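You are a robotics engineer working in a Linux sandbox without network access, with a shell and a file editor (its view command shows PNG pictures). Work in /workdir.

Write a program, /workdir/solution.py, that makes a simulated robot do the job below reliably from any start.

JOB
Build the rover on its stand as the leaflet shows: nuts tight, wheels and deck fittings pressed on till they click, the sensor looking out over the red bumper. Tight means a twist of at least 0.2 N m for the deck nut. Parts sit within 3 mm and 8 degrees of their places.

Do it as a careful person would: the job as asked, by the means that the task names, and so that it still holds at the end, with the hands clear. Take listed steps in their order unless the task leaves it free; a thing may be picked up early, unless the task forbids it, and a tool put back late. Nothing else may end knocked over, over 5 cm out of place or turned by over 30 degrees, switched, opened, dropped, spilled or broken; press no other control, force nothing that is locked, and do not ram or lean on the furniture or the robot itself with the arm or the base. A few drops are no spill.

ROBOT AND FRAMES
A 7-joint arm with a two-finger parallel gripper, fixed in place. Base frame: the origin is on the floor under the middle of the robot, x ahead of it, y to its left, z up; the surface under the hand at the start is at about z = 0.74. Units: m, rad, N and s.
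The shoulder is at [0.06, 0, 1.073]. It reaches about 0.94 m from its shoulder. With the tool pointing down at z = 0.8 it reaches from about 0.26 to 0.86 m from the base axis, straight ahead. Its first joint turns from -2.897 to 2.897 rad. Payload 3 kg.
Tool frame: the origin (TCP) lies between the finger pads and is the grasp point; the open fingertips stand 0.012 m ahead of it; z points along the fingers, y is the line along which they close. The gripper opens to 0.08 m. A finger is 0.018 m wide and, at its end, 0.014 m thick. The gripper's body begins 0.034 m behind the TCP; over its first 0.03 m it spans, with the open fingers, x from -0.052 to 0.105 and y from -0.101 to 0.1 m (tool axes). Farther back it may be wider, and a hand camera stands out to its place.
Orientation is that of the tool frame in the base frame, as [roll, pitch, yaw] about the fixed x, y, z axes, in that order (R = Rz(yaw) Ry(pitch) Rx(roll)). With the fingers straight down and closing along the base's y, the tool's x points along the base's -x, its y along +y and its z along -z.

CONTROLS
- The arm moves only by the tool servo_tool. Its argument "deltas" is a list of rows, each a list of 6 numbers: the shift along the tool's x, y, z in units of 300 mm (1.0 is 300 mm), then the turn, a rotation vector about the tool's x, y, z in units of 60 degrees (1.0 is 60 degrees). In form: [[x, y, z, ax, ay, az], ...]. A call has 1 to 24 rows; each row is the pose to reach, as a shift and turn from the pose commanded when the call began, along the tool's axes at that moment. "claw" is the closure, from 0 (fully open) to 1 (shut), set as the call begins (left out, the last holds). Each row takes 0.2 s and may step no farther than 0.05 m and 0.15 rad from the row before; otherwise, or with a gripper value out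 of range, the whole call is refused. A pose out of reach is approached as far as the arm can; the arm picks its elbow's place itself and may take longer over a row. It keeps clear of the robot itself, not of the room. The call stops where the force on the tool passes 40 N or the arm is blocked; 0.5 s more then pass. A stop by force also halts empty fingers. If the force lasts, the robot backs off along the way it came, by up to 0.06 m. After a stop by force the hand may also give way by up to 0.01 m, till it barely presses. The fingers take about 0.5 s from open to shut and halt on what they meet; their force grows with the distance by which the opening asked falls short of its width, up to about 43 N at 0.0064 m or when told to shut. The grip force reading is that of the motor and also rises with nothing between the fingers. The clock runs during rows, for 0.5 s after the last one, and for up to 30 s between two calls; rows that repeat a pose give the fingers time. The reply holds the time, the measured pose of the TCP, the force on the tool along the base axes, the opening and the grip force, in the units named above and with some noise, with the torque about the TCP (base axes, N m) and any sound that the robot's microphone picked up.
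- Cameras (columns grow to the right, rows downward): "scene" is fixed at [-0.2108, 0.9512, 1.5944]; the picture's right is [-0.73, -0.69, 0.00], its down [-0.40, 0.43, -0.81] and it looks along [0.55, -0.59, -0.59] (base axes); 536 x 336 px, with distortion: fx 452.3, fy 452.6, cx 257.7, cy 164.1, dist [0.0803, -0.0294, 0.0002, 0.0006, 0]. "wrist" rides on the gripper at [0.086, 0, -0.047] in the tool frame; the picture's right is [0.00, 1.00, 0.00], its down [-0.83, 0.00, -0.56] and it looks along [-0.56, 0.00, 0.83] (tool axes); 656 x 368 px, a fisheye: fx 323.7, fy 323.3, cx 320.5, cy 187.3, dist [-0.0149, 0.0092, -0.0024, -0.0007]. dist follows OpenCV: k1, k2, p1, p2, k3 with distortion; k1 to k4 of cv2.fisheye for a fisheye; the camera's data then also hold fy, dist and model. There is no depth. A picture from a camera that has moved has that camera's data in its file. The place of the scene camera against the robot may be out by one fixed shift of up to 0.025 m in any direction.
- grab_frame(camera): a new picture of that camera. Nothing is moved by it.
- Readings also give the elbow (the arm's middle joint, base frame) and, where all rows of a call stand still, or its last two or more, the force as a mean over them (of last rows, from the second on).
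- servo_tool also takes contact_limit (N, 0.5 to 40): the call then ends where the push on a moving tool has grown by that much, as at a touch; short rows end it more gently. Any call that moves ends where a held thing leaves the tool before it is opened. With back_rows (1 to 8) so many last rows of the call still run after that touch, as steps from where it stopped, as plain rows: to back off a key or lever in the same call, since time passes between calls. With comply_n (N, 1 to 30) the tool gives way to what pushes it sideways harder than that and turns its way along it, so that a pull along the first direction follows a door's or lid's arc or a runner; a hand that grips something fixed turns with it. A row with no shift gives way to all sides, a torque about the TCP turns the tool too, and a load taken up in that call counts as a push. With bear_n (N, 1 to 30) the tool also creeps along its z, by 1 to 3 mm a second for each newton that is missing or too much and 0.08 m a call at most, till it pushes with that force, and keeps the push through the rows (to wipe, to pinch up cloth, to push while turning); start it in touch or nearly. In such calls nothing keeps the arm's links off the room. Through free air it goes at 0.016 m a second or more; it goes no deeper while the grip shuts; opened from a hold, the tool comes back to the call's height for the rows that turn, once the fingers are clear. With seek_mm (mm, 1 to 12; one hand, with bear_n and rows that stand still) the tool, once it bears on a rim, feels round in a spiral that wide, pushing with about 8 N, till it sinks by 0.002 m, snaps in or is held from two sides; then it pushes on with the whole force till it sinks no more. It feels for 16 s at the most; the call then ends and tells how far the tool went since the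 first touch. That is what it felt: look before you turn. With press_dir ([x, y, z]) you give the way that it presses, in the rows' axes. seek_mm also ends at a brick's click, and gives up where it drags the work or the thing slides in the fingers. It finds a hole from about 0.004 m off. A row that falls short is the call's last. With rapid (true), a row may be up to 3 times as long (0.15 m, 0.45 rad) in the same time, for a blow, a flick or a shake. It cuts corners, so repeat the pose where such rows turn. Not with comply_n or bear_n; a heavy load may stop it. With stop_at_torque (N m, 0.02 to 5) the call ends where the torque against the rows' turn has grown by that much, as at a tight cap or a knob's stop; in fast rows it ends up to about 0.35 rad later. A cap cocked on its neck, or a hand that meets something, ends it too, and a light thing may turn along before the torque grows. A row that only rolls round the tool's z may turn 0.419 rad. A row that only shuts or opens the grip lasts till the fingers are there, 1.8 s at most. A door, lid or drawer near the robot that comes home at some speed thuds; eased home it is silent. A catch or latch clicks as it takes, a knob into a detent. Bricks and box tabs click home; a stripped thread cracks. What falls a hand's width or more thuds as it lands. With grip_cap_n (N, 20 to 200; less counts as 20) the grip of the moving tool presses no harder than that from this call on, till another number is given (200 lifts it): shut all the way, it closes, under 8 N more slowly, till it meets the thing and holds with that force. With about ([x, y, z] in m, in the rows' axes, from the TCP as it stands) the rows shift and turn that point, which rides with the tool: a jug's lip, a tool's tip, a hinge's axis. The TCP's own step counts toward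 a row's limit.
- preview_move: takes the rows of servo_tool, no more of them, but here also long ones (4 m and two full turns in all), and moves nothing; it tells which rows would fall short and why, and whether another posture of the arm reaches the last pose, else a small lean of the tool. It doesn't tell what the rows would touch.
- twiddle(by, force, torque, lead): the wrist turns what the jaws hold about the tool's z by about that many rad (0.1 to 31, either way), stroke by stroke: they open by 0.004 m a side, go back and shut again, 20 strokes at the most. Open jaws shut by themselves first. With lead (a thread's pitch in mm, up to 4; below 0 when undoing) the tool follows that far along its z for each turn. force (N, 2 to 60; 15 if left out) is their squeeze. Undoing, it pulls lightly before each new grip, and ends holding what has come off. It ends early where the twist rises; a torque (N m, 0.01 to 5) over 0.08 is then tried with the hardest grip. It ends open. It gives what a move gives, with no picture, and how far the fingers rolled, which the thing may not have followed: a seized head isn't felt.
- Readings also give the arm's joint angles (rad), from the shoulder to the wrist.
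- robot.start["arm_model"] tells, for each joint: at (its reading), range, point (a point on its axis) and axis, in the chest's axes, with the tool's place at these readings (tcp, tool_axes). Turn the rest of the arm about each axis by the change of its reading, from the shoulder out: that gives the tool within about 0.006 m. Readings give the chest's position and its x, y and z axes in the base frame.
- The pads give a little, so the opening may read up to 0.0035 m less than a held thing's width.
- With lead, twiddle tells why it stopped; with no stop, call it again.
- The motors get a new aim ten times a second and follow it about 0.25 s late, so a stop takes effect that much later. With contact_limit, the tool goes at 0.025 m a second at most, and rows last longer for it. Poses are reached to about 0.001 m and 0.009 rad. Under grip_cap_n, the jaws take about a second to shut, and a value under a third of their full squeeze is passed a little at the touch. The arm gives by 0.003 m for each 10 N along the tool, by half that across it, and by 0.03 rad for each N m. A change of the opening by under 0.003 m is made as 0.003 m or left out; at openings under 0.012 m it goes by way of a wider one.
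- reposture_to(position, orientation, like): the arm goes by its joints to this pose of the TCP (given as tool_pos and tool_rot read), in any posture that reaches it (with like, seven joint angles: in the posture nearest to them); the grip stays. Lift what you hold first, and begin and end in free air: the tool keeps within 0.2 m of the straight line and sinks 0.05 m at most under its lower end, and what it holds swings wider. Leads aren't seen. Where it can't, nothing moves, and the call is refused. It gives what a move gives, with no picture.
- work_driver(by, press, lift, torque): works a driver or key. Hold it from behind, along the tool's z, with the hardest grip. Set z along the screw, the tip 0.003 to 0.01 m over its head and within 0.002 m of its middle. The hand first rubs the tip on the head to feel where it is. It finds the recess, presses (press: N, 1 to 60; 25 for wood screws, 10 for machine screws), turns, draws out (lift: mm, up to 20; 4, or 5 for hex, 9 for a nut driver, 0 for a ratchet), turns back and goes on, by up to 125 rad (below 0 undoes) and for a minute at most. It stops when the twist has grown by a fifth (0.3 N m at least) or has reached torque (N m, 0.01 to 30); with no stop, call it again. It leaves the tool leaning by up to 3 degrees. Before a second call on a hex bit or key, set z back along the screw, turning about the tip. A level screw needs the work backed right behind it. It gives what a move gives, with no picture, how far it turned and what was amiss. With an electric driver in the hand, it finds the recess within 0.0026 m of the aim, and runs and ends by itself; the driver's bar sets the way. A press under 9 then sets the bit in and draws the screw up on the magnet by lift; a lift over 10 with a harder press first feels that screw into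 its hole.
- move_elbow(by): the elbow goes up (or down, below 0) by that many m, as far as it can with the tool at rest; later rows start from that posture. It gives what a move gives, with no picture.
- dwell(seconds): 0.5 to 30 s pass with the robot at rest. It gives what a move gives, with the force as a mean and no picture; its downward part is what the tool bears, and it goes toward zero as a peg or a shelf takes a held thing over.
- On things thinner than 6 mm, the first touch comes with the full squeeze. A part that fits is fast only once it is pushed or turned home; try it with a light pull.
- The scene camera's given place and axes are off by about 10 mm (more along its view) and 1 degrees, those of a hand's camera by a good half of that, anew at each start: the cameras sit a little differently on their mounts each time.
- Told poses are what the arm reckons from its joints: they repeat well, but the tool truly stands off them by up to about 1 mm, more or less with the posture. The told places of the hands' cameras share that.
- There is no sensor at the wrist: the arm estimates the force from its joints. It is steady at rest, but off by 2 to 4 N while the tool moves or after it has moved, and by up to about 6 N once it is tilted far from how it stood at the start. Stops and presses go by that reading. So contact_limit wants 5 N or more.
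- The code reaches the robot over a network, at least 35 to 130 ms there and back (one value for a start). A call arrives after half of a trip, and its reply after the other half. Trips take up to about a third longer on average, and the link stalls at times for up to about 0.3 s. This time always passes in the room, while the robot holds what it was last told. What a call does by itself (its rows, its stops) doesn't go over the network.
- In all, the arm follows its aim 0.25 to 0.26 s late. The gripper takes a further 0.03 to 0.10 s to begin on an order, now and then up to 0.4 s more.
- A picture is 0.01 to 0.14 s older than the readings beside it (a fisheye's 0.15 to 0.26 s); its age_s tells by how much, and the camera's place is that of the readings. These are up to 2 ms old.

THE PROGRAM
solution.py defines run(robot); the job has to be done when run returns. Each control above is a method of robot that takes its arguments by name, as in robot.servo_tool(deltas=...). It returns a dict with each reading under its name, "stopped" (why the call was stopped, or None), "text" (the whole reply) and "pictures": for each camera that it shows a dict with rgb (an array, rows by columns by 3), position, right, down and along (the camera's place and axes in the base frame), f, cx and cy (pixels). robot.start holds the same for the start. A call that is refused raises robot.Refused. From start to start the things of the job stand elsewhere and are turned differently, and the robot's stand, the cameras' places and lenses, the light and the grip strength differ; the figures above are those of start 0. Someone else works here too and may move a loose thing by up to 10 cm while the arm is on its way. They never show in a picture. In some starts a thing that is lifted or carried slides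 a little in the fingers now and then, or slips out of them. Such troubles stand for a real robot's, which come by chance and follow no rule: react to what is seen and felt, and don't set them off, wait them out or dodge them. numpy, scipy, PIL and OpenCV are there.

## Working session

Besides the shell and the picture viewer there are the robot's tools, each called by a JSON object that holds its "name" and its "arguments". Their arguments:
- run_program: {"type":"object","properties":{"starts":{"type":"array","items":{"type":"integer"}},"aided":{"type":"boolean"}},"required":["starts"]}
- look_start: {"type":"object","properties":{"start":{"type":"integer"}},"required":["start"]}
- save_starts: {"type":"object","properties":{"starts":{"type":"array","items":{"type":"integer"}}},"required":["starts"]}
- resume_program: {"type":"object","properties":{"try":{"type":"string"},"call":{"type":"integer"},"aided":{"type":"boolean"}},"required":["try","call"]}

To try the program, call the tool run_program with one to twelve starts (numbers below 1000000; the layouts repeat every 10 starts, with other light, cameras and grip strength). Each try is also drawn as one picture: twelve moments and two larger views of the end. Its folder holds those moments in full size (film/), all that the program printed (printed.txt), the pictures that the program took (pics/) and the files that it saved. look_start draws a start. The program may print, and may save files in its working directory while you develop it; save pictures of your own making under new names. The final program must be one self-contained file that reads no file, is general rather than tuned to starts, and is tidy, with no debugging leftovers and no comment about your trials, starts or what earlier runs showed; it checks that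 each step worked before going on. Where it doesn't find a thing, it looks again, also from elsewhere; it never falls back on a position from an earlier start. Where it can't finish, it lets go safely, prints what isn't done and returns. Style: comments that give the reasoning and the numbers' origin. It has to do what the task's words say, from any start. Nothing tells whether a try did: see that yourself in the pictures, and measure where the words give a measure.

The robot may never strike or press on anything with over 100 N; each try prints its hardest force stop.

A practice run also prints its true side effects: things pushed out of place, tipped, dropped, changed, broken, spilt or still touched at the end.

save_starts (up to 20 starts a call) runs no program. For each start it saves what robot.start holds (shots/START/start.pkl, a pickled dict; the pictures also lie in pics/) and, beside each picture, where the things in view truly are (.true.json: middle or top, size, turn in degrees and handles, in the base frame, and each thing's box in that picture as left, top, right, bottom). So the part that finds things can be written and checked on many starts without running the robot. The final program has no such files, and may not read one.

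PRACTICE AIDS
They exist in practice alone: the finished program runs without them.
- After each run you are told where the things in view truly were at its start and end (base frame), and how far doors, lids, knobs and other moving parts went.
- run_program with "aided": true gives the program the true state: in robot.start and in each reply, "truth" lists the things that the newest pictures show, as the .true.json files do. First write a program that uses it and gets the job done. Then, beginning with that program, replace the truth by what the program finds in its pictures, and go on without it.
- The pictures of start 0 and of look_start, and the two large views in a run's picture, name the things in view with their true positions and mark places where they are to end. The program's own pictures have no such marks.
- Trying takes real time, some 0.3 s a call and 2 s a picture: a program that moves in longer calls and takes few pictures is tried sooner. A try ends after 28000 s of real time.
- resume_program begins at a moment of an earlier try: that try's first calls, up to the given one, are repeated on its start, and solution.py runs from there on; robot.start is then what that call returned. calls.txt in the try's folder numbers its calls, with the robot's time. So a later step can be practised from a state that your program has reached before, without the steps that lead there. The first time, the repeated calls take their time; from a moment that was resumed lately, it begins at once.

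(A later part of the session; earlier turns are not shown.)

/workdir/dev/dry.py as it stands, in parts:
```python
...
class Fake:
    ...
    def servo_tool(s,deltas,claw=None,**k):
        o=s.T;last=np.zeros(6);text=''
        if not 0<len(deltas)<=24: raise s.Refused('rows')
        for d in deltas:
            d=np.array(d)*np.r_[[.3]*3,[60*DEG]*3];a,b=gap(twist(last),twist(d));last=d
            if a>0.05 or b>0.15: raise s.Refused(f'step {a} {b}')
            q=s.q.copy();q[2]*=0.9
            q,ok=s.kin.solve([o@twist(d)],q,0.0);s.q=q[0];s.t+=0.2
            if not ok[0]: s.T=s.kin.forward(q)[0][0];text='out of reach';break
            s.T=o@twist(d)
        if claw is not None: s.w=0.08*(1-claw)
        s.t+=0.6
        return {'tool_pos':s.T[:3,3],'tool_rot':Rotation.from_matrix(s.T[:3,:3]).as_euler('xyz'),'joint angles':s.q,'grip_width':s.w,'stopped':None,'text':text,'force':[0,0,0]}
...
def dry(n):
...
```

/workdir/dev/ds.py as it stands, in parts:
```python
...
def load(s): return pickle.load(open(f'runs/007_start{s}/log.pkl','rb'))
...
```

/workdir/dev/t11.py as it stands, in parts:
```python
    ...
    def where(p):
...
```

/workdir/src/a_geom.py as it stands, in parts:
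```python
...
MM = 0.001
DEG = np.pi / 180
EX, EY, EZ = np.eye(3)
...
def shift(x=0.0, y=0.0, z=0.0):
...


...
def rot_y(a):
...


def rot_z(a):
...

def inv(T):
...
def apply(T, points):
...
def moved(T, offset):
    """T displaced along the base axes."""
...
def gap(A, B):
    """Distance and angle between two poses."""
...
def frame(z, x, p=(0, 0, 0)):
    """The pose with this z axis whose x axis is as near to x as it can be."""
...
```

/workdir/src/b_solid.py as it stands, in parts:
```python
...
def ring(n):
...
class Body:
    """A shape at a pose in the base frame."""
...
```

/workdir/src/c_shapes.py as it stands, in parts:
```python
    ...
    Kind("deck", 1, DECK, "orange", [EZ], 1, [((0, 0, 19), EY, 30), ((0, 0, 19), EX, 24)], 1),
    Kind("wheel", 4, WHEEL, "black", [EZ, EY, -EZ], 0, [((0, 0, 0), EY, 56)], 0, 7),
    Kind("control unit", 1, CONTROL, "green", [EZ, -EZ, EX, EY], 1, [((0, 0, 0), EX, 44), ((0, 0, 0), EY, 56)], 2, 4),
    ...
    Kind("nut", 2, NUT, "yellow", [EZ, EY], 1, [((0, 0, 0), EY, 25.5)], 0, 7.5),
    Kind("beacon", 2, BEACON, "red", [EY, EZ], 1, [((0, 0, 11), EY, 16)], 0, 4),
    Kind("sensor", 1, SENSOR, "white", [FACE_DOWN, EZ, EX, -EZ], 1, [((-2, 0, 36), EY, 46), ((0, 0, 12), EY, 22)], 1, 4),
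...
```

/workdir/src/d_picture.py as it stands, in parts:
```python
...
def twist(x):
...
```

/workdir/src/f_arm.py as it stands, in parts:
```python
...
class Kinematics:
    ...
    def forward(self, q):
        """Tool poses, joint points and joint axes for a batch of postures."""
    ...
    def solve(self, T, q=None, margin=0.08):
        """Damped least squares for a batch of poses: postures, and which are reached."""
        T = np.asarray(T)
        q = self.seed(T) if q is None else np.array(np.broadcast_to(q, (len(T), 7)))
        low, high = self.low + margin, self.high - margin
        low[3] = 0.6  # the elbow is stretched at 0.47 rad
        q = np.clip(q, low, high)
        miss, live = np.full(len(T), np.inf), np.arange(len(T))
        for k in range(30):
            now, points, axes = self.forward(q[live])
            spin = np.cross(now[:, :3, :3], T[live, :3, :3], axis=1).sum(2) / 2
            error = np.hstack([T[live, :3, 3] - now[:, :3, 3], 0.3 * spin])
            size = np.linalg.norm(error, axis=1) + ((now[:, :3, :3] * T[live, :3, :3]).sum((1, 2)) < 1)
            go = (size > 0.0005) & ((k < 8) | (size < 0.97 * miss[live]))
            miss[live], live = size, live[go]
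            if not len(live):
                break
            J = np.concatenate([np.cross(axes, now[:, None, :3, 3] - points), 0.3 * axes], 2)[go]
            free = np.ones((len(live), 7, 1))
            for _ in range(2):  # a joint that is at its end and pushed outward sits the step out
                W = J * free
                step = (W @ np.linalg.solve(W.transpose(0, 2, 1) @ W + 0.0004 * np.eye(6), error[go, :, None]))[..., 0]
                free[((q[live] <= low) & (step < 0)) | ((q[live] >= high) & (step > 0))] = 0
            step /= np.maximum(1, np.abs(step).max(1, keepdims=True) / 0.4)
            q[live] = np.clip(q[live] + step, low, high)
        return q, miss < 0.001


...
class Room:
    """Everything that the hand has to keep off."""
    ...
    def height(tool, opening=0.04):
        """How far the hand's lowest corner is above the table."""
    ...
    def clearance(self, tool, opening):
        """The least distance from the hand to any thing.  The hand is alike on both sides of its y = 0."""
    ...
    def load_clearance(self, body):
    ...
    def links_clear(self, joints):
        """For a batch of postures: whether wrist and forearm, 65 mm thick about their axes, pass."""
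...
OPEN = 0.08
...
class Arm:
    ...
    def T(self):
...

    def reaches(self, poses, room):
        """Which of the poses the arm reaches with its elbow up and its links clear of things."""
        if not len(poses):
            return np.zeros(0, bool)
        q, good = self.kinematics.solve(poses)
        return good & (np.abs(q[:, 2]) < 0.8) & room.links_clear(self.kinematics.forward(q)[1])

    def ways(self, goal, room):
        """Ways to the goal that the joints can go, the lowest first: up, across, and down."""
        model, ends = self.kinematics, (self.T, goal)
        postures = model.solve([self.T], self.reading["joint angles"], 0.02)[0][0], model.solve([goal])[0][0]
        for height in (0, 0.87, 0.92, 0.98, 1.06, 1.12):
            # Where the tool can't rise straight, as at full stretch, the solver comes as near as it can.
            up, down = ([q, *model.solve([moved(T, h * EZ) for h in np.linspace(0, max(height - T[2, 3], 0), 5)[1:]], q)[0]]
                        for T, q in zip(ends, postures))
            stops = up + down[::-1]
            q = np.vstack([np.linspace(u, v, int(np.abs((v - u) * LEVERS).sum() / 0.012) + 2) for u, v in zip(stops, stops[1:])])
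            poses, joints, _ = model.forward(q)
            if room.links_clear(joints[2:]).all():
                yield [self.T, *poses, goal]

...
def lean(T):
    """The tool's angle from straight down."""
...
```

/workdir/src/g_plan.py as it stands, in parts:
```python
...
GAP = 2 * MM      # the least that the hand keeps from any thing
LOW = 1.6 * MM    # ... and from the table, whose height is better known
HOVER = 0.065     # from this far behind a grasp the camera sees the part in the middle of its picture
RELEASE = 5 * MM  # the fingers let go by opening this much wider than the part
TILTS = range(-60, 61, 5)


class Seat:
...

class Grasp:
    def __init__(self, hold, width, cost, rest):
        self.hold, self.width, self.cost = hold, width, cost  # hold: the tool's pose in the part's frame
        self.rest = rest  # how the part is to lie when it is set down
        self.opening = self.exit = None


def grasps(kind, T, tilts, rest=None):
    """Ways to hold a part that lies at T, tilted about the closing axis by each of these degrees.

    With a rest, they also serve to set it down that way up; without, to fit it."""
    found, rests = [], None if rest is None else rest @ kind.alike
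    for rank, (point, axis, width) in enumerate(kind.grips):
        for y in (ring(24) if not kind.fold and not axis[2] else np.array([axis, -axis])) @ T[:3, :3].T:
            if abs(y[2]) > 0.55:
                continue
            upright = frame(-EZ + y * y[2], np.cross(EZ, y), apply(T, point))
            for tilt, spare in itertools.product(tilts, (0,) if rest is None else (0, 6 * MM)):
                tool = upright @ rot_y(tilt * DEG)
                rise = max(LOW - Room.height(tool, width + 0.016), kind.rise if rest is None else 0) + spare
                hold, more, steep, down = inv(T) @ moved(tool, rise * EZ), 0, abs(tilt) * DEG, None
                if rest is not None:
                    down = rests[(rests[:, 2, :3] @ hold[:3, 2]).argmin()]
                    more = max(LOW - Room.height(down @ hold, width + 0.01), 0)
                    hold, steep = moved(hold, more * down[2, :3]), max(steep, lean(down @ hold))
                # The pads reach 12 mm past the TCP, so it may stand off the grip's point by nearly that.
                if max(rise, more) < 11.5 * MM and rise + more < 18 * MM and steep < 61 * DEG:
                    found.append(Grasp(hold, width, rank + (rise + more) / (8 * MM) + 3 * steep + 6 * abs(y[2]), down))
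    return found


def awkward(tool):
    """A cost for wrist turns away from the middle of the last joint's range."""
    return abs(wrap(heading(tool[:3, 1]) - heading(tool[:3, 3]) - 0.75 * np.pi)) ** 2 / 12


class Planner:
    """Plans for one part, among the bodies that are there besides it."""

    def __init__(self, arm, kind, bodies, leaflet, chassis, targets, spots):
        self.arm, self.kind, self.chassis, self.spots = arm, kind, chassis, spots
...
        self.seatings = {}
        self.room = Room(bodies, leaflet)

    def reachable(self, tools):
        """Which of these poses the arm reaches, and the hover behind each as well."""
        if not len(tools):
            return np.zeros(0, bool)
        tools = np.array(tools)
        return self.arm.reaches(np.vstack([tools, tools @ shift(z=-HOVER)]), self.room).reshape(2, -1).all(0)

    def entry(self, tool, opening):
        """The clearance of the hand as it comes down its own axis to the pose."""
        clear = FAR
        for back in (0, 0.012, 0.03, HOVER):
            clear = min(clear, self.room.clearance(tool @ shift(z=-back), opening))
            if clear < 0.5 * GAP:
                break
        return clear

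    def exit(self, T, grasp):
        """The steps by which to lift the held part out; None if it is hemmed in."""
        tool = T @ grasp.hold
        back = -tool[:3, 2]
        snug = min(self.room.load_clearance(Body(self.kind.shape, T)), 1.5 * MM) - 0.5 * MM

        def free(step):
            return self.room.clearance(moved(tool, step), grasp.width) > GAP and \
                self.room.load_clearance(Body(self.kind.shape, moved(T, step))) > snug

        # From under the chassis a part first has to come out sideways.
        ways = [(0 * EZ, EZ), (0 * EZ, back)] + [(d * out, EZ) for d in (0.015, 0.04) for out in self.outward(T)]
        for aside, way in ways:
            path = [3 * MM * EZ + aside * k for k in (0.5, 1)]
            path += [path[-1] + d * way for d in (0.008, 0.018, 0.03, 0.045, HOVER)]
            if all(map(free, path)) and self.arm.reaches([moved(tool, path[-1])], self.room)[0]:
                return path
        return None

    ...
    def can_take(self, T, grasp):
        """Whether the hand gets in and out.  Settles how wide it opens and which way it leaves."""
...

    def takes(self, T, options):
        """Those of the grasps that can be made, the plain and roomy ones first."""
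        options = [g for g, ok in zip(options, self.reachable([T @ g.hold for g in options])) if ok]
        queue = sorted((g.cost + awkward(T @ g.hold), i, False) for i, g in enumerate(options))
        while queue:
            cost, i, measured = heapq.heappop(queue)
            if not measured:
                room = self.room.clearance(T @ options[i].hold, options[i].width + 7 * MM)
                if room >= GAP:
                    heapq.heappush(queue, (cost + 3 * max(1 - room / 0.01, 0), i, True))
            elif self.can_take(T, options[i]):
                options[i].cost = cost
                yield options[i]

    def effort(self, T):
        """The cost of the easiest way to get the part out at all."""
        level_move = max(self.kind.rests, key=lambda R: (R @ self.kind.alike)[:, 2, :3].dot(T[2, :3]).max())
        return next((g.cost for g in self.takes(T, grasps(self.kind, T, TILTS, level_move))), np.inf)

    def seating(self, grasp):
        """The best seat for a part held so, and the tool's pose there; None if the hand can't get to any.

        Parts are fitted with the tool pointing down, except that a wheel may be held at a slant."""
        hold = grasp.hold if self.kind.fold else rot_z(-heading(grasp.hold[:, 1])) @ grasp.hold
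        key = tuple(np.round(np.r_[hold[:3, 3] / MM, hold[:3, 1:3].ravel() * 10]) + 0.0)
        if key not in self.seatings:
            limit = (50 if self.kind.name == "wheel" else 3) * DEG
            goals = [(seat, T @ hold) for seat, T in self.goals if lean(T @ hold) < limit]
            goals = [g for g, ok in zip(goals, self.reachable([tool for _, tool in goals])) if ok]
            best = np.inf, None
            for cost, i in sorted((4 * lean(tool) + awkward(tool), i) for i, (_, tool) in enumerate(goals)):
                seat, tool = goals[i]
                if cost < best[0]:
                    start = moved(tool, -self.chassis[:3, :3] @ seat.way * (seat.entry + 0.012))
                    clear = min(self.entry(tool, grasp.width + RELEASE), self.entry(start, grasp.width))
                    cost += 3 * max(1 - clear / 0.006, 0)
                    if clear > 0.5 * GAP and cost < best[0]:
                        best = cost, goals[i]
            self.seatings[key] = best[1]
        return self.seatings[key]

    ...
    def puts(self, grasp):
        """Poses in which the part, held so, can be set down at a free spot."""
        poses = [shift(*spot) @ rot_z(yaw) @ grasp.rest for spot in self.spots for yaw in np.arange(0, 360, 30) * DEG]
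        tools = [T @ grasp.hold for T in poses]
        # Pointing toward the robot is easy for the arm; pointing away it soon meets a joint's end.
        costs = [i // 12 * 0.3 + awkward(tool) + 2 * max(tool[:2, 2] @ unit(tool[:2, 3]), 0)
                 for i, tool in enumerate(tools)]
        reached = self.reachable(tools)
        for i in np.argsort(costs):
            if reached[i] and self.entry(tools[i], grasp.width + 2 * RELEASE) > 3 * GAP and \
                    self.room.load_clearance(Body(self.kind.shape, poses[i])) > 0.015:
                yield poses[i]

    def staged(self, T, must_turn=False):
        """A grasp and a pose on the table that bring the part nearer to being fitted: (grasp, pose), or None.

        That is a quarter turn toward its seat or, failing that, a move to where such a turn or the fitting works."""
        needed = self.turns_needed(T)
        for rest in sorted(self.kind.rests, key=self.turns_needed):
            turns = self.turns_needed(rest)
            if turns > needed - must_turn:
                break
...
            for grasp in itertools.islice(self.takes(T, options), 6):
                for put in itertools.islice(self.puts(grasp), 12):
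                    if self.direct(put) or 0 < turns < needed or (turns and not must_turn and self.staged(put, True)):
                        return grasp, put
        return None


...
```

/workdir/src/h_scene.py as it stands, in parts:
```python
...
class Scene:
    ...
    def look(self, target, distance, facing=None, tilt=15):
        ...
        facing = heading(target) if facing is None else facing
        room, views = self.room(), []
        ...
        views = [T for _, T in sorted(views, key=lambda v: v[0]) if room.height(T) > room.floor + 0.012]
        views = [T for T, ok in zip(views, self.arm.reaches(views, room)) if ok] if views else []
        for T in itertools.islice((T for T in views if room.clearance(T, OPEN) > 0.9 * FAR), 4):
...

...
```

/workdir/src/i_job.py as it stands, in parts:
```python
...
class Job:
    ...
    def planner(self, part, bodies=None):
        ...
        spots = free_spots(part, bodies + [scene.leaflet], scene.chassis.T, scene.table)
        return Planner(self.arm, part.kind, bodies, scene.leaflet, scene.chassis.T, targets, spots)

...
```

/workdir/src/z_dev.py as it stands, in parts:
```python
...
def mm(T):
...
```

```bash
cd /workdir; python3 - <<'E'
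p='src/c_shapes.py'; s=open(p).read()
s=s.replace('''[((0, 0, 0), EY, 56)], 0, 7)''','''[((0, 0, 0), EY, 56), ((0, 0, 0), EZ, 20)], 0, 7)''')
s=s.replace('''[((0, 0, 11), EY, 16)], 0, 4)''','''[((0, 0, 11), EY, 16), ((0, 0, 12), EZ, 24)], 0, 4)''')
open(p,'w').write(s)
p='src/g_plan.py'; s=open(p).read()
a=s.index("class Grasp:"); b=s.index("def awkward(")
s=s[:a]+'''class Grasp:
    def __init__(self, hold, width, cost, rest):
        self.hold, self.width, self.cost = hold, width, cost  # hold: the tool's pose in the part's frame
        self.rest = rest  # how the part is to lie when it is set down
        self.least = width  # the width once the part has squared up to the pads
        self.opening = self.exit = None


def grasps(kind, T, tilts, rest=None, skews=(0,)):
    """Ways to hold a part that lies at T, tilted about the closing axis by each of these degrees.

    With a rest, they also serve to set it down that way up; without, to fit it.  A skewed
    grasp closes so many degrees off the part's own axes; that will do to pull it out of a corner."""
    found, rests = [], None if rest is None else rest @ kind.alike
    for (rank, (point, axis, least)), skew in itertools.product(enumerate(kind.grips), skews):
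        axes = ring(24) if not kind.fold and not axis[2] else np.array([axis, -axis])
        for y in axes @ (rot_z(skew * DEG) @ T)[:3, :3].T:
            if abs(y[2]) > (0.05 if skew else 0.55):
                continue
            upright, width = frame(-EZ + y * y[2], np.cross(EZ, y), apply(T, point)), least
            if skew:
                p = apply(inv(upright) @ T, kind.shape.points)
                across = p[np.abs(p[:, 0]) < 0.012, 1]
                upright, width = upright @ shift(y=(across.min() + across.max()) / 2), np.ptp(across)
            for tilt, spare in itertools.product(tilts, (0,) if rest is None else (0, 6 * MM)):
                tool = upright @ rot_y(tilt * DEG) @ shift(z=-spare)
                rise = max(LOW - Room.height(tool, width + 0.016), kind.rise if rest is None else 0)
                hold, more, steep, down = inv(T) @ moved(tool, rise * EZ), 0, abs(tilt) * DEG, None
                if rest is not None:
                    down = rests[(rests[:, 2, :3] @ hold[:3, 2]).argmin()]
                    more = max(LOW - Room.height(down @ hold, width + 0.01), 0)
                    hold, steep = moved(hold, more * down[2, :3]), max(steep, lean(down @ hold))
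                # The pads reach 12 mm past the TCP, so it may stand off the grip's point by nearly that.
                off = rise + spare
                if max(off, more) < 11.5 * MM and off + more < 18 * MM and steep < 61 * DEG and width < OPEN - 7 * MM:
                    cost = rank + (off + more) / (8 * MM) + 3 * steep + 6 * abs(y[2]) + (3 + abs(skew) / 20 if skew else 0)
                    found.append(Grasp(hold, width, cost, down))
                    found[-1].least = min(least, width)
    return found


'''+s[b:]
a=s.index("    def effort(self"); b=s.index("    def seating(")
s=s[:a]+'''    def shifts(self, T, rest):
        """The grasps with which the part can be taken and set down in this rest."""
        yield from self.takes(T, grasps(self.kind, T, TILTS, rest))
        if (rest @ self.kind.alike)[:, 2, :3].dot(T[2, :3]).max() > 0.98 and (self.kind.fold or abs(T[2, 2]) < 0.5):
            yield from self.takes(T, grasps(self.kind, T, TILTS, rest, (-40, -20, 20, 40)))

    def effort(self, T):
        """The cost of the easiest way to get the part out at all."""
        rest = max(self.kind.rests, key=lambda R: (R @ self.kind.alike)[:, 2, :3].dot(T[2, :3]).max())
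        return next((g.cost for g in self.shifts(T, rest)), np.inf)

'''+s[b:]
s=s.replace('''            options = grasps(self.kind, T, TILTS, rest)
            for grasp in itertools.islice(self.takes(T, options), 6):''','''            for grasp in itertools.islice(self.shifts(T, rest), 6):''')
open(p,'w').write(s)
E
export OMP_NUM_THREADS=1; (timeout 550 python3 dev/dry.py 0 2 3 > /tmp/o1 2>&1 &) ; timeout 550 python3 dev/dry.py 5 6 7 9 > /tmp/o2 2>&1; sleep 5; cat /tmp/o1 /tmp/o2
```

```text
layout 0
    MOVE sensor at [58. 70.] r0.41 lean 15 op+16 w22 cost 4.2 -> [  40. -273.] lean 15 up [-1.  0.  0.] [41]
    MOVE power pack at [-117. -112.] r0.64 lean 10 op+16 w58 cost 2.2 -> [-165. -135.] lean 10 up [0. 0. 1.] [42]
    MOVE motor at [ -81. -217.] r0.67 lean 0 op+16 w62 cost 2.3 -> [ 135. -188.] lean 0 up [0. 0. 1.] [45]
    MOVE motor at [   2. -154.] r0.56 lean 10 op+16 w62 cost 3.0 -> [ -71. -158.] lean 10 up [0. 0. 1.] [47]
    MOVE spacer at [  7. -65.] r0.51 lean 45 op+16 w15 cost 3.2 -> [   0. -165.] lean 45 up [0. 0. 1.] [62]
    MOVE control unit at [-97.  69.] r0.56 lean 40 op+16 w56 cost 4.7 -> [-90. 180.] lean 40 up [0. 0. 1.] [72]
    MOVE beacon at [ -2. 285.] r0.47 lean 0 op+16 w16 cost 0.7 -> [ -0. 228.] lean 0 up [0. 1. 0.] [76]
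    MOVE beacon at [ -0. 240.] r0.46 lean 55 op+16 w16 cost 6.6 -> [ -0. 240.] lean 35 up [0. 0. 1.] [78]
  FAIL 0 the arm was stopped on its way beacon at [165. -58.] r0.38 lean 10 op+16 w16 cost 1.5 ~~~~~~~~~^^^^^^^^^^^^^^^
    MOVE sensor at [  60. -285.] r0.61 lean 45 op+16 w46 cost 2.7 -> [  74. -239.] lean 41 up [0. 0. 1.] [83]
done 0 bad 1 takes 27 simt 27 cpu 84
layout 2
    MOVE motor at [ 101. -105.] r0.49 lean 0 op+16 w62 cost 2.8 -> [  62. -157.] lean 0 up [0. 0. 1.] [11]
    MOVE nut at [208. 189.] r0.36 lean 5 op+16 w26 cost 1.2 -> [ 15. 180.] lean 5 up [0. 0. 1.] [17]
    MOVE beacon at [135. 336.] r0.49 lean 0 op+16 w16 cost 0.7 -> [ 18. 169.] lean 0 up [0. 1. 0.] [25]
    MOVE beacon at [ 15. 180.] r0.55 lean 55 op+16 w16 cost 5.2 -> [ 15. 180.] lean 35 up [0. 0. 1.] [27]
    MOVE beacon at [-107.   49.] r0.66 lean 35 op+16 w16 cost 4.9 -> [-79. 162.] lean 35 up [0. 1. 0.] [33]
    MOVE beacon at [-90. 165.] r0.65 lean 35 op+16 w16 cost 5.0 -> [-90. 165.] lean 55 up [0. 0. 1.] [35]
    MOVE sensor at [134. 228.] r0.45 lean 0 op+16 w46 cost 0.2 -> [187. 159.] lean 0 up [-1.  0.  0.] [40]
    MOVE sensor at [165. 165.] r0.40 lean 45 op+16 w46 cost 4.2 -> [165. 166.] lean 41 up [0. 0. 1.] [42]
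done 2 bad 0 takes 26 simt 344 cpu 43
layout 3
    MOVE power pack at [ -92. -100.] r0.77 lean 10 op+16 w58 cost 2.2 -> [-45. 240.] lean 10 up [0. 0. 1.] [19]
    MOVE motor at [ 37. -72.] r0.64 lean 25 op+16 w62 cost 4.2 -> [  13. -188.] lean 25 up [ 0.  0. -1.] [23]
    MOVE spacer at [-202. -116.] r0.88 lean 20 op+16 w15 cost 1.7 -> [  75. -225.] lean 20 up [0. 0. 1.] [28]
    MOVE nut at [130. -76.] r0.55 lean 25 op+16 w26 cost 2.8 -> [  75. -225.] lean 25 up [0. 0. 1.] [38]
  FAIL 3 descent wheel at [ -25. -383.] r0.82 lean 25 op+16 w56 cost 1.3 assert arm.line(tool),'descent'
    MOVE beacon at [ 130. -143.] r0.57 lean 0 op+16 w24 cost 2.3 -> [ 123. -154.] lean 0 up [0. 1. 0.] [51]
    MOVE beacon at [ 120. -165.] r0.59 lean 55 op+16 w16 cost 4.9 -> [ 120. -165.] lean 35 up [0. 0. 1.] [54]
    MOVE beacon at [111. 314.] r0.59 lean 0 op+16 w16 cost 0.9 -> [112. 277.] lean 0 up [0. 1. 0.] [58]
    MOVE beacon at [120. 285.] r0.57 lean 35 op+16 w16 cost 4.6 -> [120. 285.] lean 55 up [0. 0. 1.] [59]
    MOVE sensor at [-63. 132.] r0.72 lean 45 op+16 w46 cost 3.0 -> [ -0. 166.] lean 41 up [0. 0. 1.] [61]
done 3 bad 1 takes 27 simt 133 cpu 62
layout 5
    MOVE control unit at [149.   7.] r0.47 lean 25 op+16 w44 cost 2.5 -> [165. 270.] lean 25 up [0. 0. 1.] [41]
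    MOVE beacon at [-115.  -44.] r0.74 lean 20 op+11 w24 cost 5.0 -> [177. 176.] lean 5 up [-0.  1.  0.] [53]
    MOVE power pack at [  59. -281.] r0.68 lean 20 op+7 w58 cost 5.1 -> [  15. -255.] lean 20 up [0. 0. 1.] [55]
    MOVE spacer at [ 27. -64.] r0.61 lean 45 op+16 w15 cost 3.3 -> [  30. -165.] lean 45 up [0. 0. 1.] [72]
    MOVE beacon at [180. 165.] r0.43 lean 0 op+16 w16 cost 0.8 -> [191. 168.] lean 0 up [-0.  1.  0.] [84]
    MOVE beacon at [180. 165.] r0.43 lean 35 op+16 w16 cost 5.9 -> [180. 165.] lean 55 up [0. 0. 1.] [86]
    MOVE beacon at [182. 366.] r0.48 lean 35 op+16 w16 cost 4.7 -> [180. 360.] lean 55 up [0. 0. 1.] [89]
    MOVE sensor at [-194.  330.] r0.82 lean 35 op+16 w46 cost 5.1 -> [ -0. 166.] lean 51 up [0. 0. 1.] [91]
done 5 bad 0 takes 26 simt 366 cpu 92
layout 6
    MOVE beacon at [-138.  -59.] r0.75 lean 10 op+16 w24 cost 2.5 -> [  -4. -213.] lean 5 up [0. 1. 0.] [14]
    MOVE motor at [ -70. -101.] r0.69 lean 25 op+16 w62 cost 4.0 -> [ 167. -172.] lean 25 up [0. 0. 1.] [17]
    MOVE motor at [ 67. -88.] r0.55 lean 25 op+16 w62 cost 4.1 -> [ 103. -188.] lean 25 up [0. 0. 1.] [19]
    MOVE spacer at [-157. -411.] r0.88 lean 25 op+16 w15 cost 2.1 -> [  90. -210.] lean 25 up [0. 0. 1.] [24]
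    MOVE control unit at [-234.  249.] r0.87 lean 10 op+16 w56 cost 2.1 -> [ -0. 165.] lean 10 up [0. 0. 1.] [33]
    MOVE beacon at [ -15. -210.] r0.67 lean 35 op+16 w16 cost 4.9 -> [  -0. -210.] lean 55 up [0. 0. 1.] [36]
    MOVE beacon at [184. 335.] r0.52 lean 55 op+16 w16 cost 5.0 -> [180. 210.] lean 35 up [0. 0. 1.] [40]
    MOVE sensor at [ 40. 384.] r0.67 lean 35 op+16 w46 cost 3.0 -> [ -1. 166.] lean 51 up [0. 0. 1.] [41]
done 6 bad 0 takes 26 simt 322 cpu 43
layout 7
    MOVE sensor at [-131.   13.] r0.84 lean 0 op+16 w50 cost 6.9 -> [151. 256.] lean 0 up [-1.  0.  0.] [22]
    MOVE motor at [ -40. -253.] r0.80 lean 5 op+16 w62 cost 2.7 -> [  62. -173.] lean 5 up [0. 0. 1.] [25]
    MOVE nut at [127. -36.] r0.58 lean 40 op+16 w26 cost 3.6 -> [ 120. -165.] lean 40 up [0. 0. 1.] [41]
    MOVE wheel at [-121. -340.] r0.90 lean 40 op+16 w20 cost 3.4 -> [ 105. -240.] lean 5 up [1. 1. 0.] [47]
    MOVE control unit at [149.  31.] r0.55 lean 25 op+16 w44 cost 2.2 -> [  90. -180.] lean 25 up [0. 0. 1.] [49]
    MOVE beacon at [140. 122.] r0.57 lean 0 op+16 w16 cost 0.7 -> [ 68. 157.] lean 0 up [0. 1. 0.] [54]
    MOVE beacon at [ 60. 165.] r0.66 lean 35 op+16 w16 cost 5.3 -> [  75. -165.] lean 55 up [0. 0. 1.] [57]
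    MOVE beacon at [-128.  459.] r0.94 lean 35 op+16 w16 cost 2.9 -> [  97. -202.] lean 35 up [0. 1. 0.] [61]
    MOVE beacon at [ 105. -210.] r0.65 lean 35 op+16 w16 cost 4.9 -> [ 105. -210.] lean 55 up [0. 0. 1.] [63]
    MOVE sensor at [135. 240.] r0.61 lean 45 op+16 w46 cost 2.6 -> [135. 211.] lean 41 up [0. 0. 1.] [66]
done 7 bad 0 takes 28 simt 385 cpu 67
layout 9
    MOVE sensor at [49. 89.] r0.62 lean 15 op+16 w43 cost 6.5 -> [ -37. -201.] lean 15 up [-1.  0.  0.] [38]
    MOVE motor at [  -1. -121.] r0.66 lean 5 op+16 w62 cost 3.6 -> [  92. -248.] lean 5 up [0. 0. 1.] [42]
    MOVE motor at [ -51. -245.] r0.74 lean 0 op+16 w62 cost 2.7 -> [  88. -248.] lean 0 up [0. 0. 1.] [43]
    MOVE spacer at [115. -25.] r0.54 lean 25 op+16 w15 cost 2.0 -> [ 120. -165.] lean 25 up [0. 0. 1.] [50]
    MOVE wheel at [-120. -342.] r0.84 lean 10 op+16 w20 cost 1.6 -> [ 120. -195.] lean 5 up [0. 1. 0.] [61]
    MOVE control unit at [149. 148.] r0.53 lean 0 op+16 w44 cost 0.3 -> [150. 150.] lean 0 up [0. 0. 1.] [62]
    MOVE beacon at [-43. 387.] r0.81 lean 0 op+16 w16 cost 0.9 -> [ 27. 154.] lean 0 up [0. 1. 0.] [65]
    MOVE beacon at [ 30. 165.] r0.65 lean 55 op+16 w16 cost 7.1 -> [ 30. 165.] lean 35 up [0. 0. 1.] [66]
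    MOVE beacon at [-49. 340.] r0.79 lean 0 op+16 w16 cost 0.9 -> [ 27. 154.] lean 0 up [0. 1. 0.] [71]
    MOVE beacon at [ 30. 165.] r0.65 lean 55 op+16 w16 cost 7.1 -> [ 30. 165.] lean 35 up [0. 0. 1.] [72]
    MOVE sensor at [ -15. -195.] r0.69 lean 0 op+16 w46 cost 0.1 -> [  -1. -164.] lean 0 up [-1.  0.  0.] [75]
    MOVE sensor at [  15. -180.] r0.66 lean 45 op+16 w46 cost 2.7 -> [  15. -181.] lean 41 up [0. 0. 1.] [76]
done 9 bad 0 takes 30 simt 427 cpu 78
```

```bash
cd /workdir; python3 - <<'E'
p='src/g_plan.py'; s=open(p).read()
s=s.replace('''            for tilt, spare in itertools.product(tilts, (0,) if rest is None else (0, 6 * MM)):
                tool = upright @ rot_y(tilt * DEG) @ shift(z=-spare)
''','''            for tilt, (back, up) in itertools.product(tilts, [(0, 0)] if rest is None else SHALLOW):
                tool = moved(upright @ rot_y(tilt * DEG) @ shift(z=-back), up * EZ)
''').replace("off = rise + spare","off = rise + back + up")
s=s.replace("TILTS = range(-60, 61, 5)\n","TILTS = range(-60, 61, 5)\nSHALLOW = (0, 0), (6 * MM, 0), (0, 5 * MM), (0, 9 * MM)  # in a tight place the fingers stop short, backward or upward\n")
open(p,'w').write(s)
p='dev/dry.py'; s=open(p).read()
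s=s.replace("text='out of reach';break","text='out of reach';print('      fake miss',mm(inv(s.T)@o@twist(d)),s.q);break")
open(p,'w').write(s)
E
export OMP_NUM_THREADS=1; (timeout 550 python3 dev/dry.py 0  > /tmp/o1 2>&1 &) ; timeout 550 python3 dev/dry.py 3 > /tmp/o2 2>&1; sleep 30; cat /tmp/o1 /tmp/o2 | grep -A1 -E "fake|done"
```

```text
      fake miss [-0.05 -0.84  0.18] [-0.1   0.01  0.  ] [ 1.293  1.408  0.222  0.6    0.242  1.097 -1.564]
  FAIL 3 descent wheel at [ -25. -383.] r0.82 lean 25 op+16 w56 cost 1.3 assert arm.line(tool),'descent'
--
done 3 bad 1 takes 27 simt 133 cpu 85
```

```bash
sleep 20; cat /tmp/o1
```

```text
layout 0
    MOVE sensor at [58. 70.] r0.41 lean 15 op+16 w22 cost 3.8 -> [  40. -273.] lean 15 up [-1.  0.  0.] [66]
    MOVE power pack at [-117. -112.] r0.64 lean 10 op+16 w58 cost 2.2 -> [-165. -135.] lean 10 up [0. 0. 1.] [67]
    MOVE motor at [ -81. -217.] r0.67 lean 0 op+16 w62 cost 2.3 -> [ 135. -188.] lean 0 up [0. 0. 1.] [70]
    MOVE motor at [   2. -154.] r0.56 lean 10 op+16 w62 cost 3.0 -> [ -71. -158.] lean 10 up [0. 0. 1.] [73]
    MOVE spacer at [  7. -65.] r0.51 lean 45 op+16 w15 cost 3.2 -> [   0. -165.] lean 45 up [0. 0. 1.] [100]
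    MOVE control unit at [-97.  69.] r0.56 lean 40 op+16 w56 cost 4.4 -> [-90. 180.] lean 40 up [0. 0. 1.] [113]
    MOVE beacon at [ -2. 285.] r0.47 lean 0 op+16 w16 cost 0.7 -> [ -0. 228.] lean 0 up [0. 1. 0.] [116]
    MOVE beacon at [ -0. 240.] r0.46 lean 55 op+16 w16 cost 6.6 -> [ -0. 240.] lean 35 up [0. 0. 1.] [119]
      fake miss [ 2.91 -2.01 -0.57] [-0.24 -0.36 -0.  ] [ 0.423 -0.263  0.489  3.037  0.064  0.208  0.561]
  FAIL 0 the arm was stopped on its way beacon at [165. -58.] r0.38 lean 10 op+16 w16 cost 1.5 ~~~~~~~~~^^^^^^^^^^^^^^^
    MOVE sensor at [  60. -285.] r0.61 lean 45 op+16 w46 cost 2.7 -> [  74. -239.] lean 41 up [0. 0. 1.] [125]
done 0 bad 1 takes 27 simt 27 cpu 125
```

```bash
cd /workdir; python3 - <<'E'
p='src/f_arm.py'; s=open(p).read()
s=s.replace("low[3] = 0.6  # the elbow is stretched at 0.47 rad","low[3] = 0.47 + 3.5 * margin  # the elbow is stretched at 0.47 rad; at 0.75 there are 7 mm to spare")
a=s.index("    def reaches(self"); b=s.index("    def ways(")
s=s[:a]+'''    def strain(self, poses, room):
        """A cost for each pose that grows toward the joints' ends.

        It is inf where the arm can't get with its elbow up and its links clear of things."""
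        if not len(poses):
            return np.zeros(0)
        model = self.kinematics
        q, good = model.solve(poses)
        good &= (np.abs(q[:, 2]) < 0.8) & room.links_clear(model.forward(q)[1])
        excess = np.maximum([q[:, 3] - 2.75, 1.1 - q[:, 3], np.abs(q[:, 2]) - 0.3, -0.15 - q[:, 5]], 0)
        roll = q[:, 6] - (model.low[6] + model.high[6]) / 2
        return np.where(good, [8, 4, 3, 4] @ excess + roll ** 2 / 12, np.inf)

'''+s[b:]
open(p,'w').write(s)
p='src/h_scene.py'; s=open(p).read()
s=s.replace("views = [T for T, ok in zip(views, self.arm.reaches(views, room)) if ok] if views else []","views = [T for T, strain in zip(views, self.arm.strain(views, room)) if strain < 2.5]")
open(p,'w').write(s)
p='src/g_plan.py'; s=open(p).read()
a=s.index("def awkward("); b=s.index("class Planner")
s=s[:a]+s[b:]
a=s.index("    def reachable("); b=s.index("    def entry(")
s=s[:a]+'''    def strain(self, tools):
        """The arm's strain at each of these poses or at the hover behind it."""
        tools = np.reshape(tools, (-1, 4, 4))
        return self.arm.strain(np.vstack([tools, tools @ shift(z=-HOVER)]), self.room).reshape(2, -1).max(0)

'''+s[b:]
s=s.replace("self.arm.reaches([moved(tool, path[-1])], self.room)[0]:","self.arm.strain([moved(tool, path[-1])], self.room)[0] < np.inf:")
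a=s.index("    def takes(self"); b=s.index("    def shifts(")
s=s[:a]+'''    def takes(self, T, options):
        """Those of the grasps that can be made, the plain and roomy ones first.

        The dearer a check, the later it comes: each stage can only add to the cost of a grasp."""
        queue = sorted((g.cost + 4 * sum(gap(T @ g.hold, tool)[1] < 0.3 for tool in self.failed), i, 0)
                       for i, g in enumerate(options))
        while queue:
            if queue[0][2] == 0:
                batch = [heapq.heappop(queue) for _ in range(min(len(queue), 100))]
                fresh = [(cost, i) for cost, i, stage in batch if stage == 0]
                strains = self.strain([T @ options[i].hold for _, i in fresh])
                for item in [b for b in batch if b[2]] + [(c + s, i, 1) for (c, i), s in zip(fresh, strains) if s < np.inf]:
                    heapq.heappush(queue, item)
                continue
            cost, i, stage = heapq.heappop(queue)
            grasp = options[i]
            if stage == 1:
                room = self.room.clearance(T @ grasp.hold, grasp.width + 7 * MM)
                if room >= GAP:
                    heapq.heappush(queue, (cost + 3 * max(1 - room / 0.01, 0), i, 2))
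            elif self.can_take(T, grasp):
                grasp.cost = cost
                yield grasp

'''+s[b:]
s=s.replace('''            goals = [g for g, ok in zip(goals, self.reachable([tool for _, tool in goals])) if ok]
            best = np.inf, None
            for cost, i in sorted((4 * lean(tool) + awkward(tool), i) for i, (_, tool) in enumerate(goals)):
''','''            costs = self.strain([tool for _, tool in goals]) + [4 * lean(tool) for _, tool in goals]
            best = np.inf, None
            for cost, i in sorted(zip(costs, itertools.count())):
''')
a=s.index("        # Pointing toward the robot"); b=s.index("                    self.room.load_clearance(Body(self.kind.shape, poses[i]))")
s=s[:a]+'''        costs = self.strain(tools) + np.arange(len(tools)) // 12 * 0.3
        for i in np.argsort(costs):
            if costs[i] < 3 and self.entry(tools[i], grasp.width + 2 * RELEASE) > 3 * GAP and \\
'''+s[b:]
s=s.replace('''    def __init__(self, arm, kind, bodies, leaflet, chassis, targets, spots):
        self.arm, self.kind, self.chassis, self.spots = arm, kind, chassis, spots
        self.goals = [(seat, chassis @ seat.T @ S) for seat in targets for S in kind.alike]''','''    def __init__(self, arm, part, bodies, leaflet, chassis, targets, spots):
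        self.arm, self.kind, self.failed, self.chassis, self.spots = arm, part.kind, part.failed, chassis, spots
        self.goals = [(seat, chassis @ seat.T @ S) for seat in targets for S in part.kind.alike]''')
open(p,'w').write(s)
p='src/i_job.py'; s=open(p).read()
s=s.replace("Planner(self.arm, part.kind, bodies","Planner(self.arm, part, bodies")
open(p,'w').write(s)
p='src/c_shapes.py'; s=open(p).read()
s+="        self.failed = []  # the tool's poses in which taking it went wrong\n"
open(p,'w').write(s)
E
export OMP_NUM_THREADS=1; (timeout 550 python3 -m cProfile -s tottime dev/dry.py 0  > /tmp/o1 2>&1 &) ; timeout 550 python3 dev/dry.py 3 7 > /tmp/o2 2>&1; sleep 5; head -40 /tmp/o1 | cut -c1-150; cat /tmp/o2
```

```text
layout 0
    MOVE sensor at [58. 70.] r0.41 lean 15 op+16 w22 cost 5.9 -> [  60. -262.] lean 15 up [-1.  0.  0.] [59]
    MOVE power pack at [-117. -112.] r0.64 lean 10 op+16 w58 cost 2.2 -> [-165. -135.] lean 10 up [0. 0. 1.] [61]
    MOVE motor at [ -81. -217.] r0.67 lean 0 op+16 w62 cost 2.3 -> [ 135. -188.] lean 0 up [0. 0. 1.] [63]
    MOVE motor at [   2. -154.] r0.56 lean 10 op+16 w62 cost 3.0 -> [ -71. -158.] lean 10 up [0. 0. 1.] [65]
    MOVE spacer at [  7. -65.] r0.51 lean 40 op+16 w15 cost 3.3 -> [   0. -165.] lean 40 up [0. 0. 1.] [82]
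    MOVE control unit at [-97.  69.] r0.56 lean 40 op+16 w56 cost 4.3 -> [-90. 180.] lean 40 up [0. 0. 1.] [93]
    MOVE beacon at [ -2. 285.] r0.47 lean 0 op+16 w16 cost 0.7 -> [ -0. 228.] lean 0 up [0. 1. 0.] [96]
    MOVE beacon at [ -0. 240.] r0.46 lean 55 op+16 w16 cost 6.9 -> [ -0. 240.] lean 35 up [0. 0. 1.] [98]
      fake miss [ 2.68 -1.82 -0.54] [-0.22 -0.33 -0.  ] [ 0.454 -0.261  0.439  3.037  0.009  0.21   0.59 ]
  FAIL 0 the arm was stopped on its way beacon at [165. -58.] r0.38 lean 10 op+16 w16 cost 3.9 ~~~~~~~~~^^^^^^^^^^^^^^^
    MOVE sensor at [  60. -285.] r0.61 lean 45 op+16 w46 cost 2.7 -> [  74. -240.] lean 41 up [0. 0. 1.] [105]
done 0 bad 1 takes 27 simt 26 cpu 106
         12664092 function calls (12647773 primitive calls) in 107.584 seconds

   Ordered by: internal time

   ncalls  tottime  percall  cumtime  percall filename:lineno(function)
    17891   46.779    0.003   81.655    0.005 f_arm.py:110(clearance)
   258001   25.356    0.000   25.356    0.000 {method 'reduce' of 'numpy.ufunc' objects}
    22805    7.048    0.000   11.921    0.001 f_arm.py:92(points)
    55209    2.255    0.000    2.255    0.000 {Rodrigues}
   130937    2.042    0.000    3.621    0.000 f_arm.py:103(height)
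   561741    2.003    0.000    4.144    0.000 _linalg.py:2623(norm)
       88    1.888    0.021   10.705    0.122 g_plan.py:50(grasps)
    23277    1.565    0.000    1.844    0.000 shape_base.py:220(vstack)
     6938    1.479    0.000    1.777    0.000 f_arm.py:25(forward)
   365004    1.246    0.000    1.746    0.000 _twodim_base_impl.py:176(eye)
     1787    1.099    0.001    4.731    0.003 f_arm.py:51(solve)
    52320    0.901    0.000    0.973    0.000 a_geom.py:55(apply)
   331415    0.883    0.000    2.459    0.000 a_geom.py:23(pose)
   148828    0.796    0.000    1.066    0.000 f_arm.py:97(boxes)
   530623    0.676    0.000    0.676    0.000 {method 'dot' of 'numpy.ndarray' objects}
      171    0.641    0.004   75.196    0.440 g_plan.py:142(takes)
    68283    0.528    0.000    1.015    0.000 a_geom.py:51(inv)
     9591    0.483    0.000    2.045    0.000 b_solid.py:37(distance)
       73    0.434    0.006    3.166    0.043 g_plan.py:242(free_spots)
   408896    0.417    0.000    0.417    0.000 {built-in method numpy.zeros}
    12254    0.395    0.000    1.091    0.000 numeric.py:1556(cross)
   148078    0.349    0.000    1.204    0.000 a_geom.py:59(moved)
layout 3
    MOVE power pack at [ -92. -100.] r0.77 lean 5 op+16 w58 cost 2.4 -> [-45. 240.] lean 5 up [0. 0. 1.] [34]
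    MOVE motor at [ 37. -72.] r0.64 lean 25 op+16 w62 cost 4.2 -> [  13. -188.] lean 25 up [ 0.  0. -1.] [39]
    MOVE spacer at [-202. -116.] r0.88 lean 25 op+16 w15 cost 2.7 -> [  75. -225.] lean 25 up [0. 0. 1.] [42]
    MOVE nut at [130. -76.] r0.55 lean 25 op+16 w26 cost 3.1 -> [  75. -225.] lean 25 up [0. 0. 1.] [52]
    MOVE wheel at [ -25. -383.] r0.82 lean 15 op+16 w20 cost 2.0 -> [  30. -195.] lean 0 up [0. 1. 0.] [58]
    MOVE beacon at [ 130. -143.] r0.57 lean 0 op+16 w24 cost 2.3 -> [ 123. -154.] lean 0 up [0. 1. 0.] [62]
    MOVE beacon at [ 120. -165.] r0.59 lean 55 op+16 w16 cost 5.4 -> [ 120. -165.] lean 35 up [0. 0. 1.] [64]
    MOVE beacon at [111. 314.] r0.59 lean 0 op+16 w16 cost 0.9 -> [112. 277.] lean 0 up [0. 1. 0.] [69]
    MOVE beacon at [120. 285.] r0.57 lean 35 op+16 w16 cost 6.2 -> [120. 285.] lean 55 up [0. 0. 1.] [70]
    MOVE sensor at [-63. 132.] r0.72 lean 45 op+16 w46 cost 3.1 -> [ -0. 166.] lean 41 up [0. 0. 1.] [71]
done 3 bad 0 takes 28 simt 382 cpu 72
layout 7
    MOVE sensor at [-131.   13.] r0.84 lean 5 op+16 w22 cost 5.7 -> [141. 262.] lean 5 up [-1.  0.  0.] [27]
    MOVE power pack at [ -96. -168.] r0.82 lean 10 op+16 w58 cost 2.3 -> [  90. -225.] lean 10 up [0. 0. 1.] [28]
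    MOVE motor at [ -40. -253.] r0.80 lean 5 op+16 w62 cost 3.0 -> [  58. -173.] lean 5 up [0. 0. 1.] [31]
    MOVE nut at [127. -36.] r0.58 lean 45 op+16 w26 cost 4.6 -> [ 120. -165.] lean 45 up [0. 0. 1.] [51]
    MOVE wheel at [-121. -340.] r0.90 lean 45 op+16 w20 cost 5.3 -> [ 105. -240.] lean 0 up [1. 1. 0.] [55]
    MOVE control unit at [149.  31.] r0.55 lean 25 op+16 w44 cost 3.6 -> [  90. -180.] lean 25 up [0. 0. 1.] [58]
    MOVE beacon at [140. 122.] r0.57 lean 0 op+16 w16 cost 0.7 -> [ 138. -154.] lean 0 up [0. 1. 0.] [62]
    MOVE beacon at [ 135. -165.] r0.60 lean 55 op+16 w16 cost 5.0 -> [ 135. -165.] lean 35 up [0. 0. 1.] [64]
    MOVE beacon at [-128.  459.] r0.94 lean 40 op+16 w16 cost 5.7 -> [ 102. -221.] lean 40 up [0. 1. 0.] [71]
    MOVE beacon at [ 105. -210.] r0.65 lean 35 op+16 w16 cost 6.1 -> [ 105. -210.] lean 55 up [0. 0. 1.] [73]
    MOVE sensor at [135. 240.] r0.61 lean 45 op+16 w46 cost 3.3 -> [134. 210.] lean 41 up [0. 0. 1.] [75]
done 7 bad 0 takes 29 simt 391 cpu 76
```

```bash
cd /workdir; grep -rh "reach" runs/*/log.txt runs/*/printed.txt | cut -c1-420 | head -8; grep -rh "stopped" runs/*/log.txt | grep -o "'stopped[^']*'" | sed 's/[0-9]\+/N/g' | sort | uniq -c; python3 - <<'E'
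import pickle,glob,re,collections
c=collections.Counter()
for f in glob.glob('/workdir/runs/00[3-8]*/log.pkl'):
    L=pickle.load(open(f,'rb'))
    def walk(o):
        if isinstance(o,dict):
            if 'text' in o and isinstance(o['text'],str):
                for l in o['text'].split('\n'):
                    if 'reach' in l or 'stop' in l or 'short' in l: c[(re.sub(r'[-\d.]+','N',l),str(o.get('stopped'))[:40])]+=1
            else:
                for v in o.values(): walk(v)
        elif isinstance(o,(list,tuple)):
            for v in o: walk(v)
    walk(L)
for k,v in c.items(): print(v,k)
E
```

```text
[329 t783 c5]     servo_tool deltas=20 F [-2.1, -2.7, 4.1] M [0.29, -0.47, 0.13] w 0.0389 ['out of reach, approached as far as the arm can: row 1 (row 1: joint 7 at its end (1 is at the shoulder); short by 0.0 m and 0.087 rad)']
[360 t1059 c7]     servo_tool deltas=20 F [-0.8, -1.7, 0.3] M [0.17, -0.23, 0.06] w 0.0389 ['out of reach, approached as far as the arm can: row 6 (row 6: joint 7 at its end (1 is at the shoulder); short by 0.0 m and 0.087 rad)']
out of reach, approached as far as the arm can: row 1 (row 1: joint 6 at its end (1 is at the shoulder); short by 0.013 m and 0.0 rad)
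out of reach, approached as far as the arm can: row 4 (row 4: the arm is stretched; short by 0.012 m and 0.0 rad)
     17 'stopped in row N: TOUCH'
      6 'stopped in row N: it sank and bears again, or is held from two sides; the commanded pose is now the measured one'
      3 'stopped in row N: the torque grew by the amount asked; the commanded pose is now the measured one'
      3 'stopped: the twist at the wrist rose to the torque asked for'
1 ('stops so far: N, the hardest at N N', 'stopped in row 2: the force on the tool ')
1 ('stopped in row N: the force on the tool passed its limit at N N (the readings are from after the stop); the commanded pose is now the measured one', 'stopped in row 2: the force on the tool ')
1 ('out of reach, approached as far as the arm can: row N (row N: joint N at its end (N is at the shoulder); short by N m and N rad)', 'None')
2 ('stops so far: N, the hardest at N N', 'None')
1 ('out of reach, approached as far as the arm can: row N (row N: the arm is stretched; short by N m and N rad)', 'None')
```

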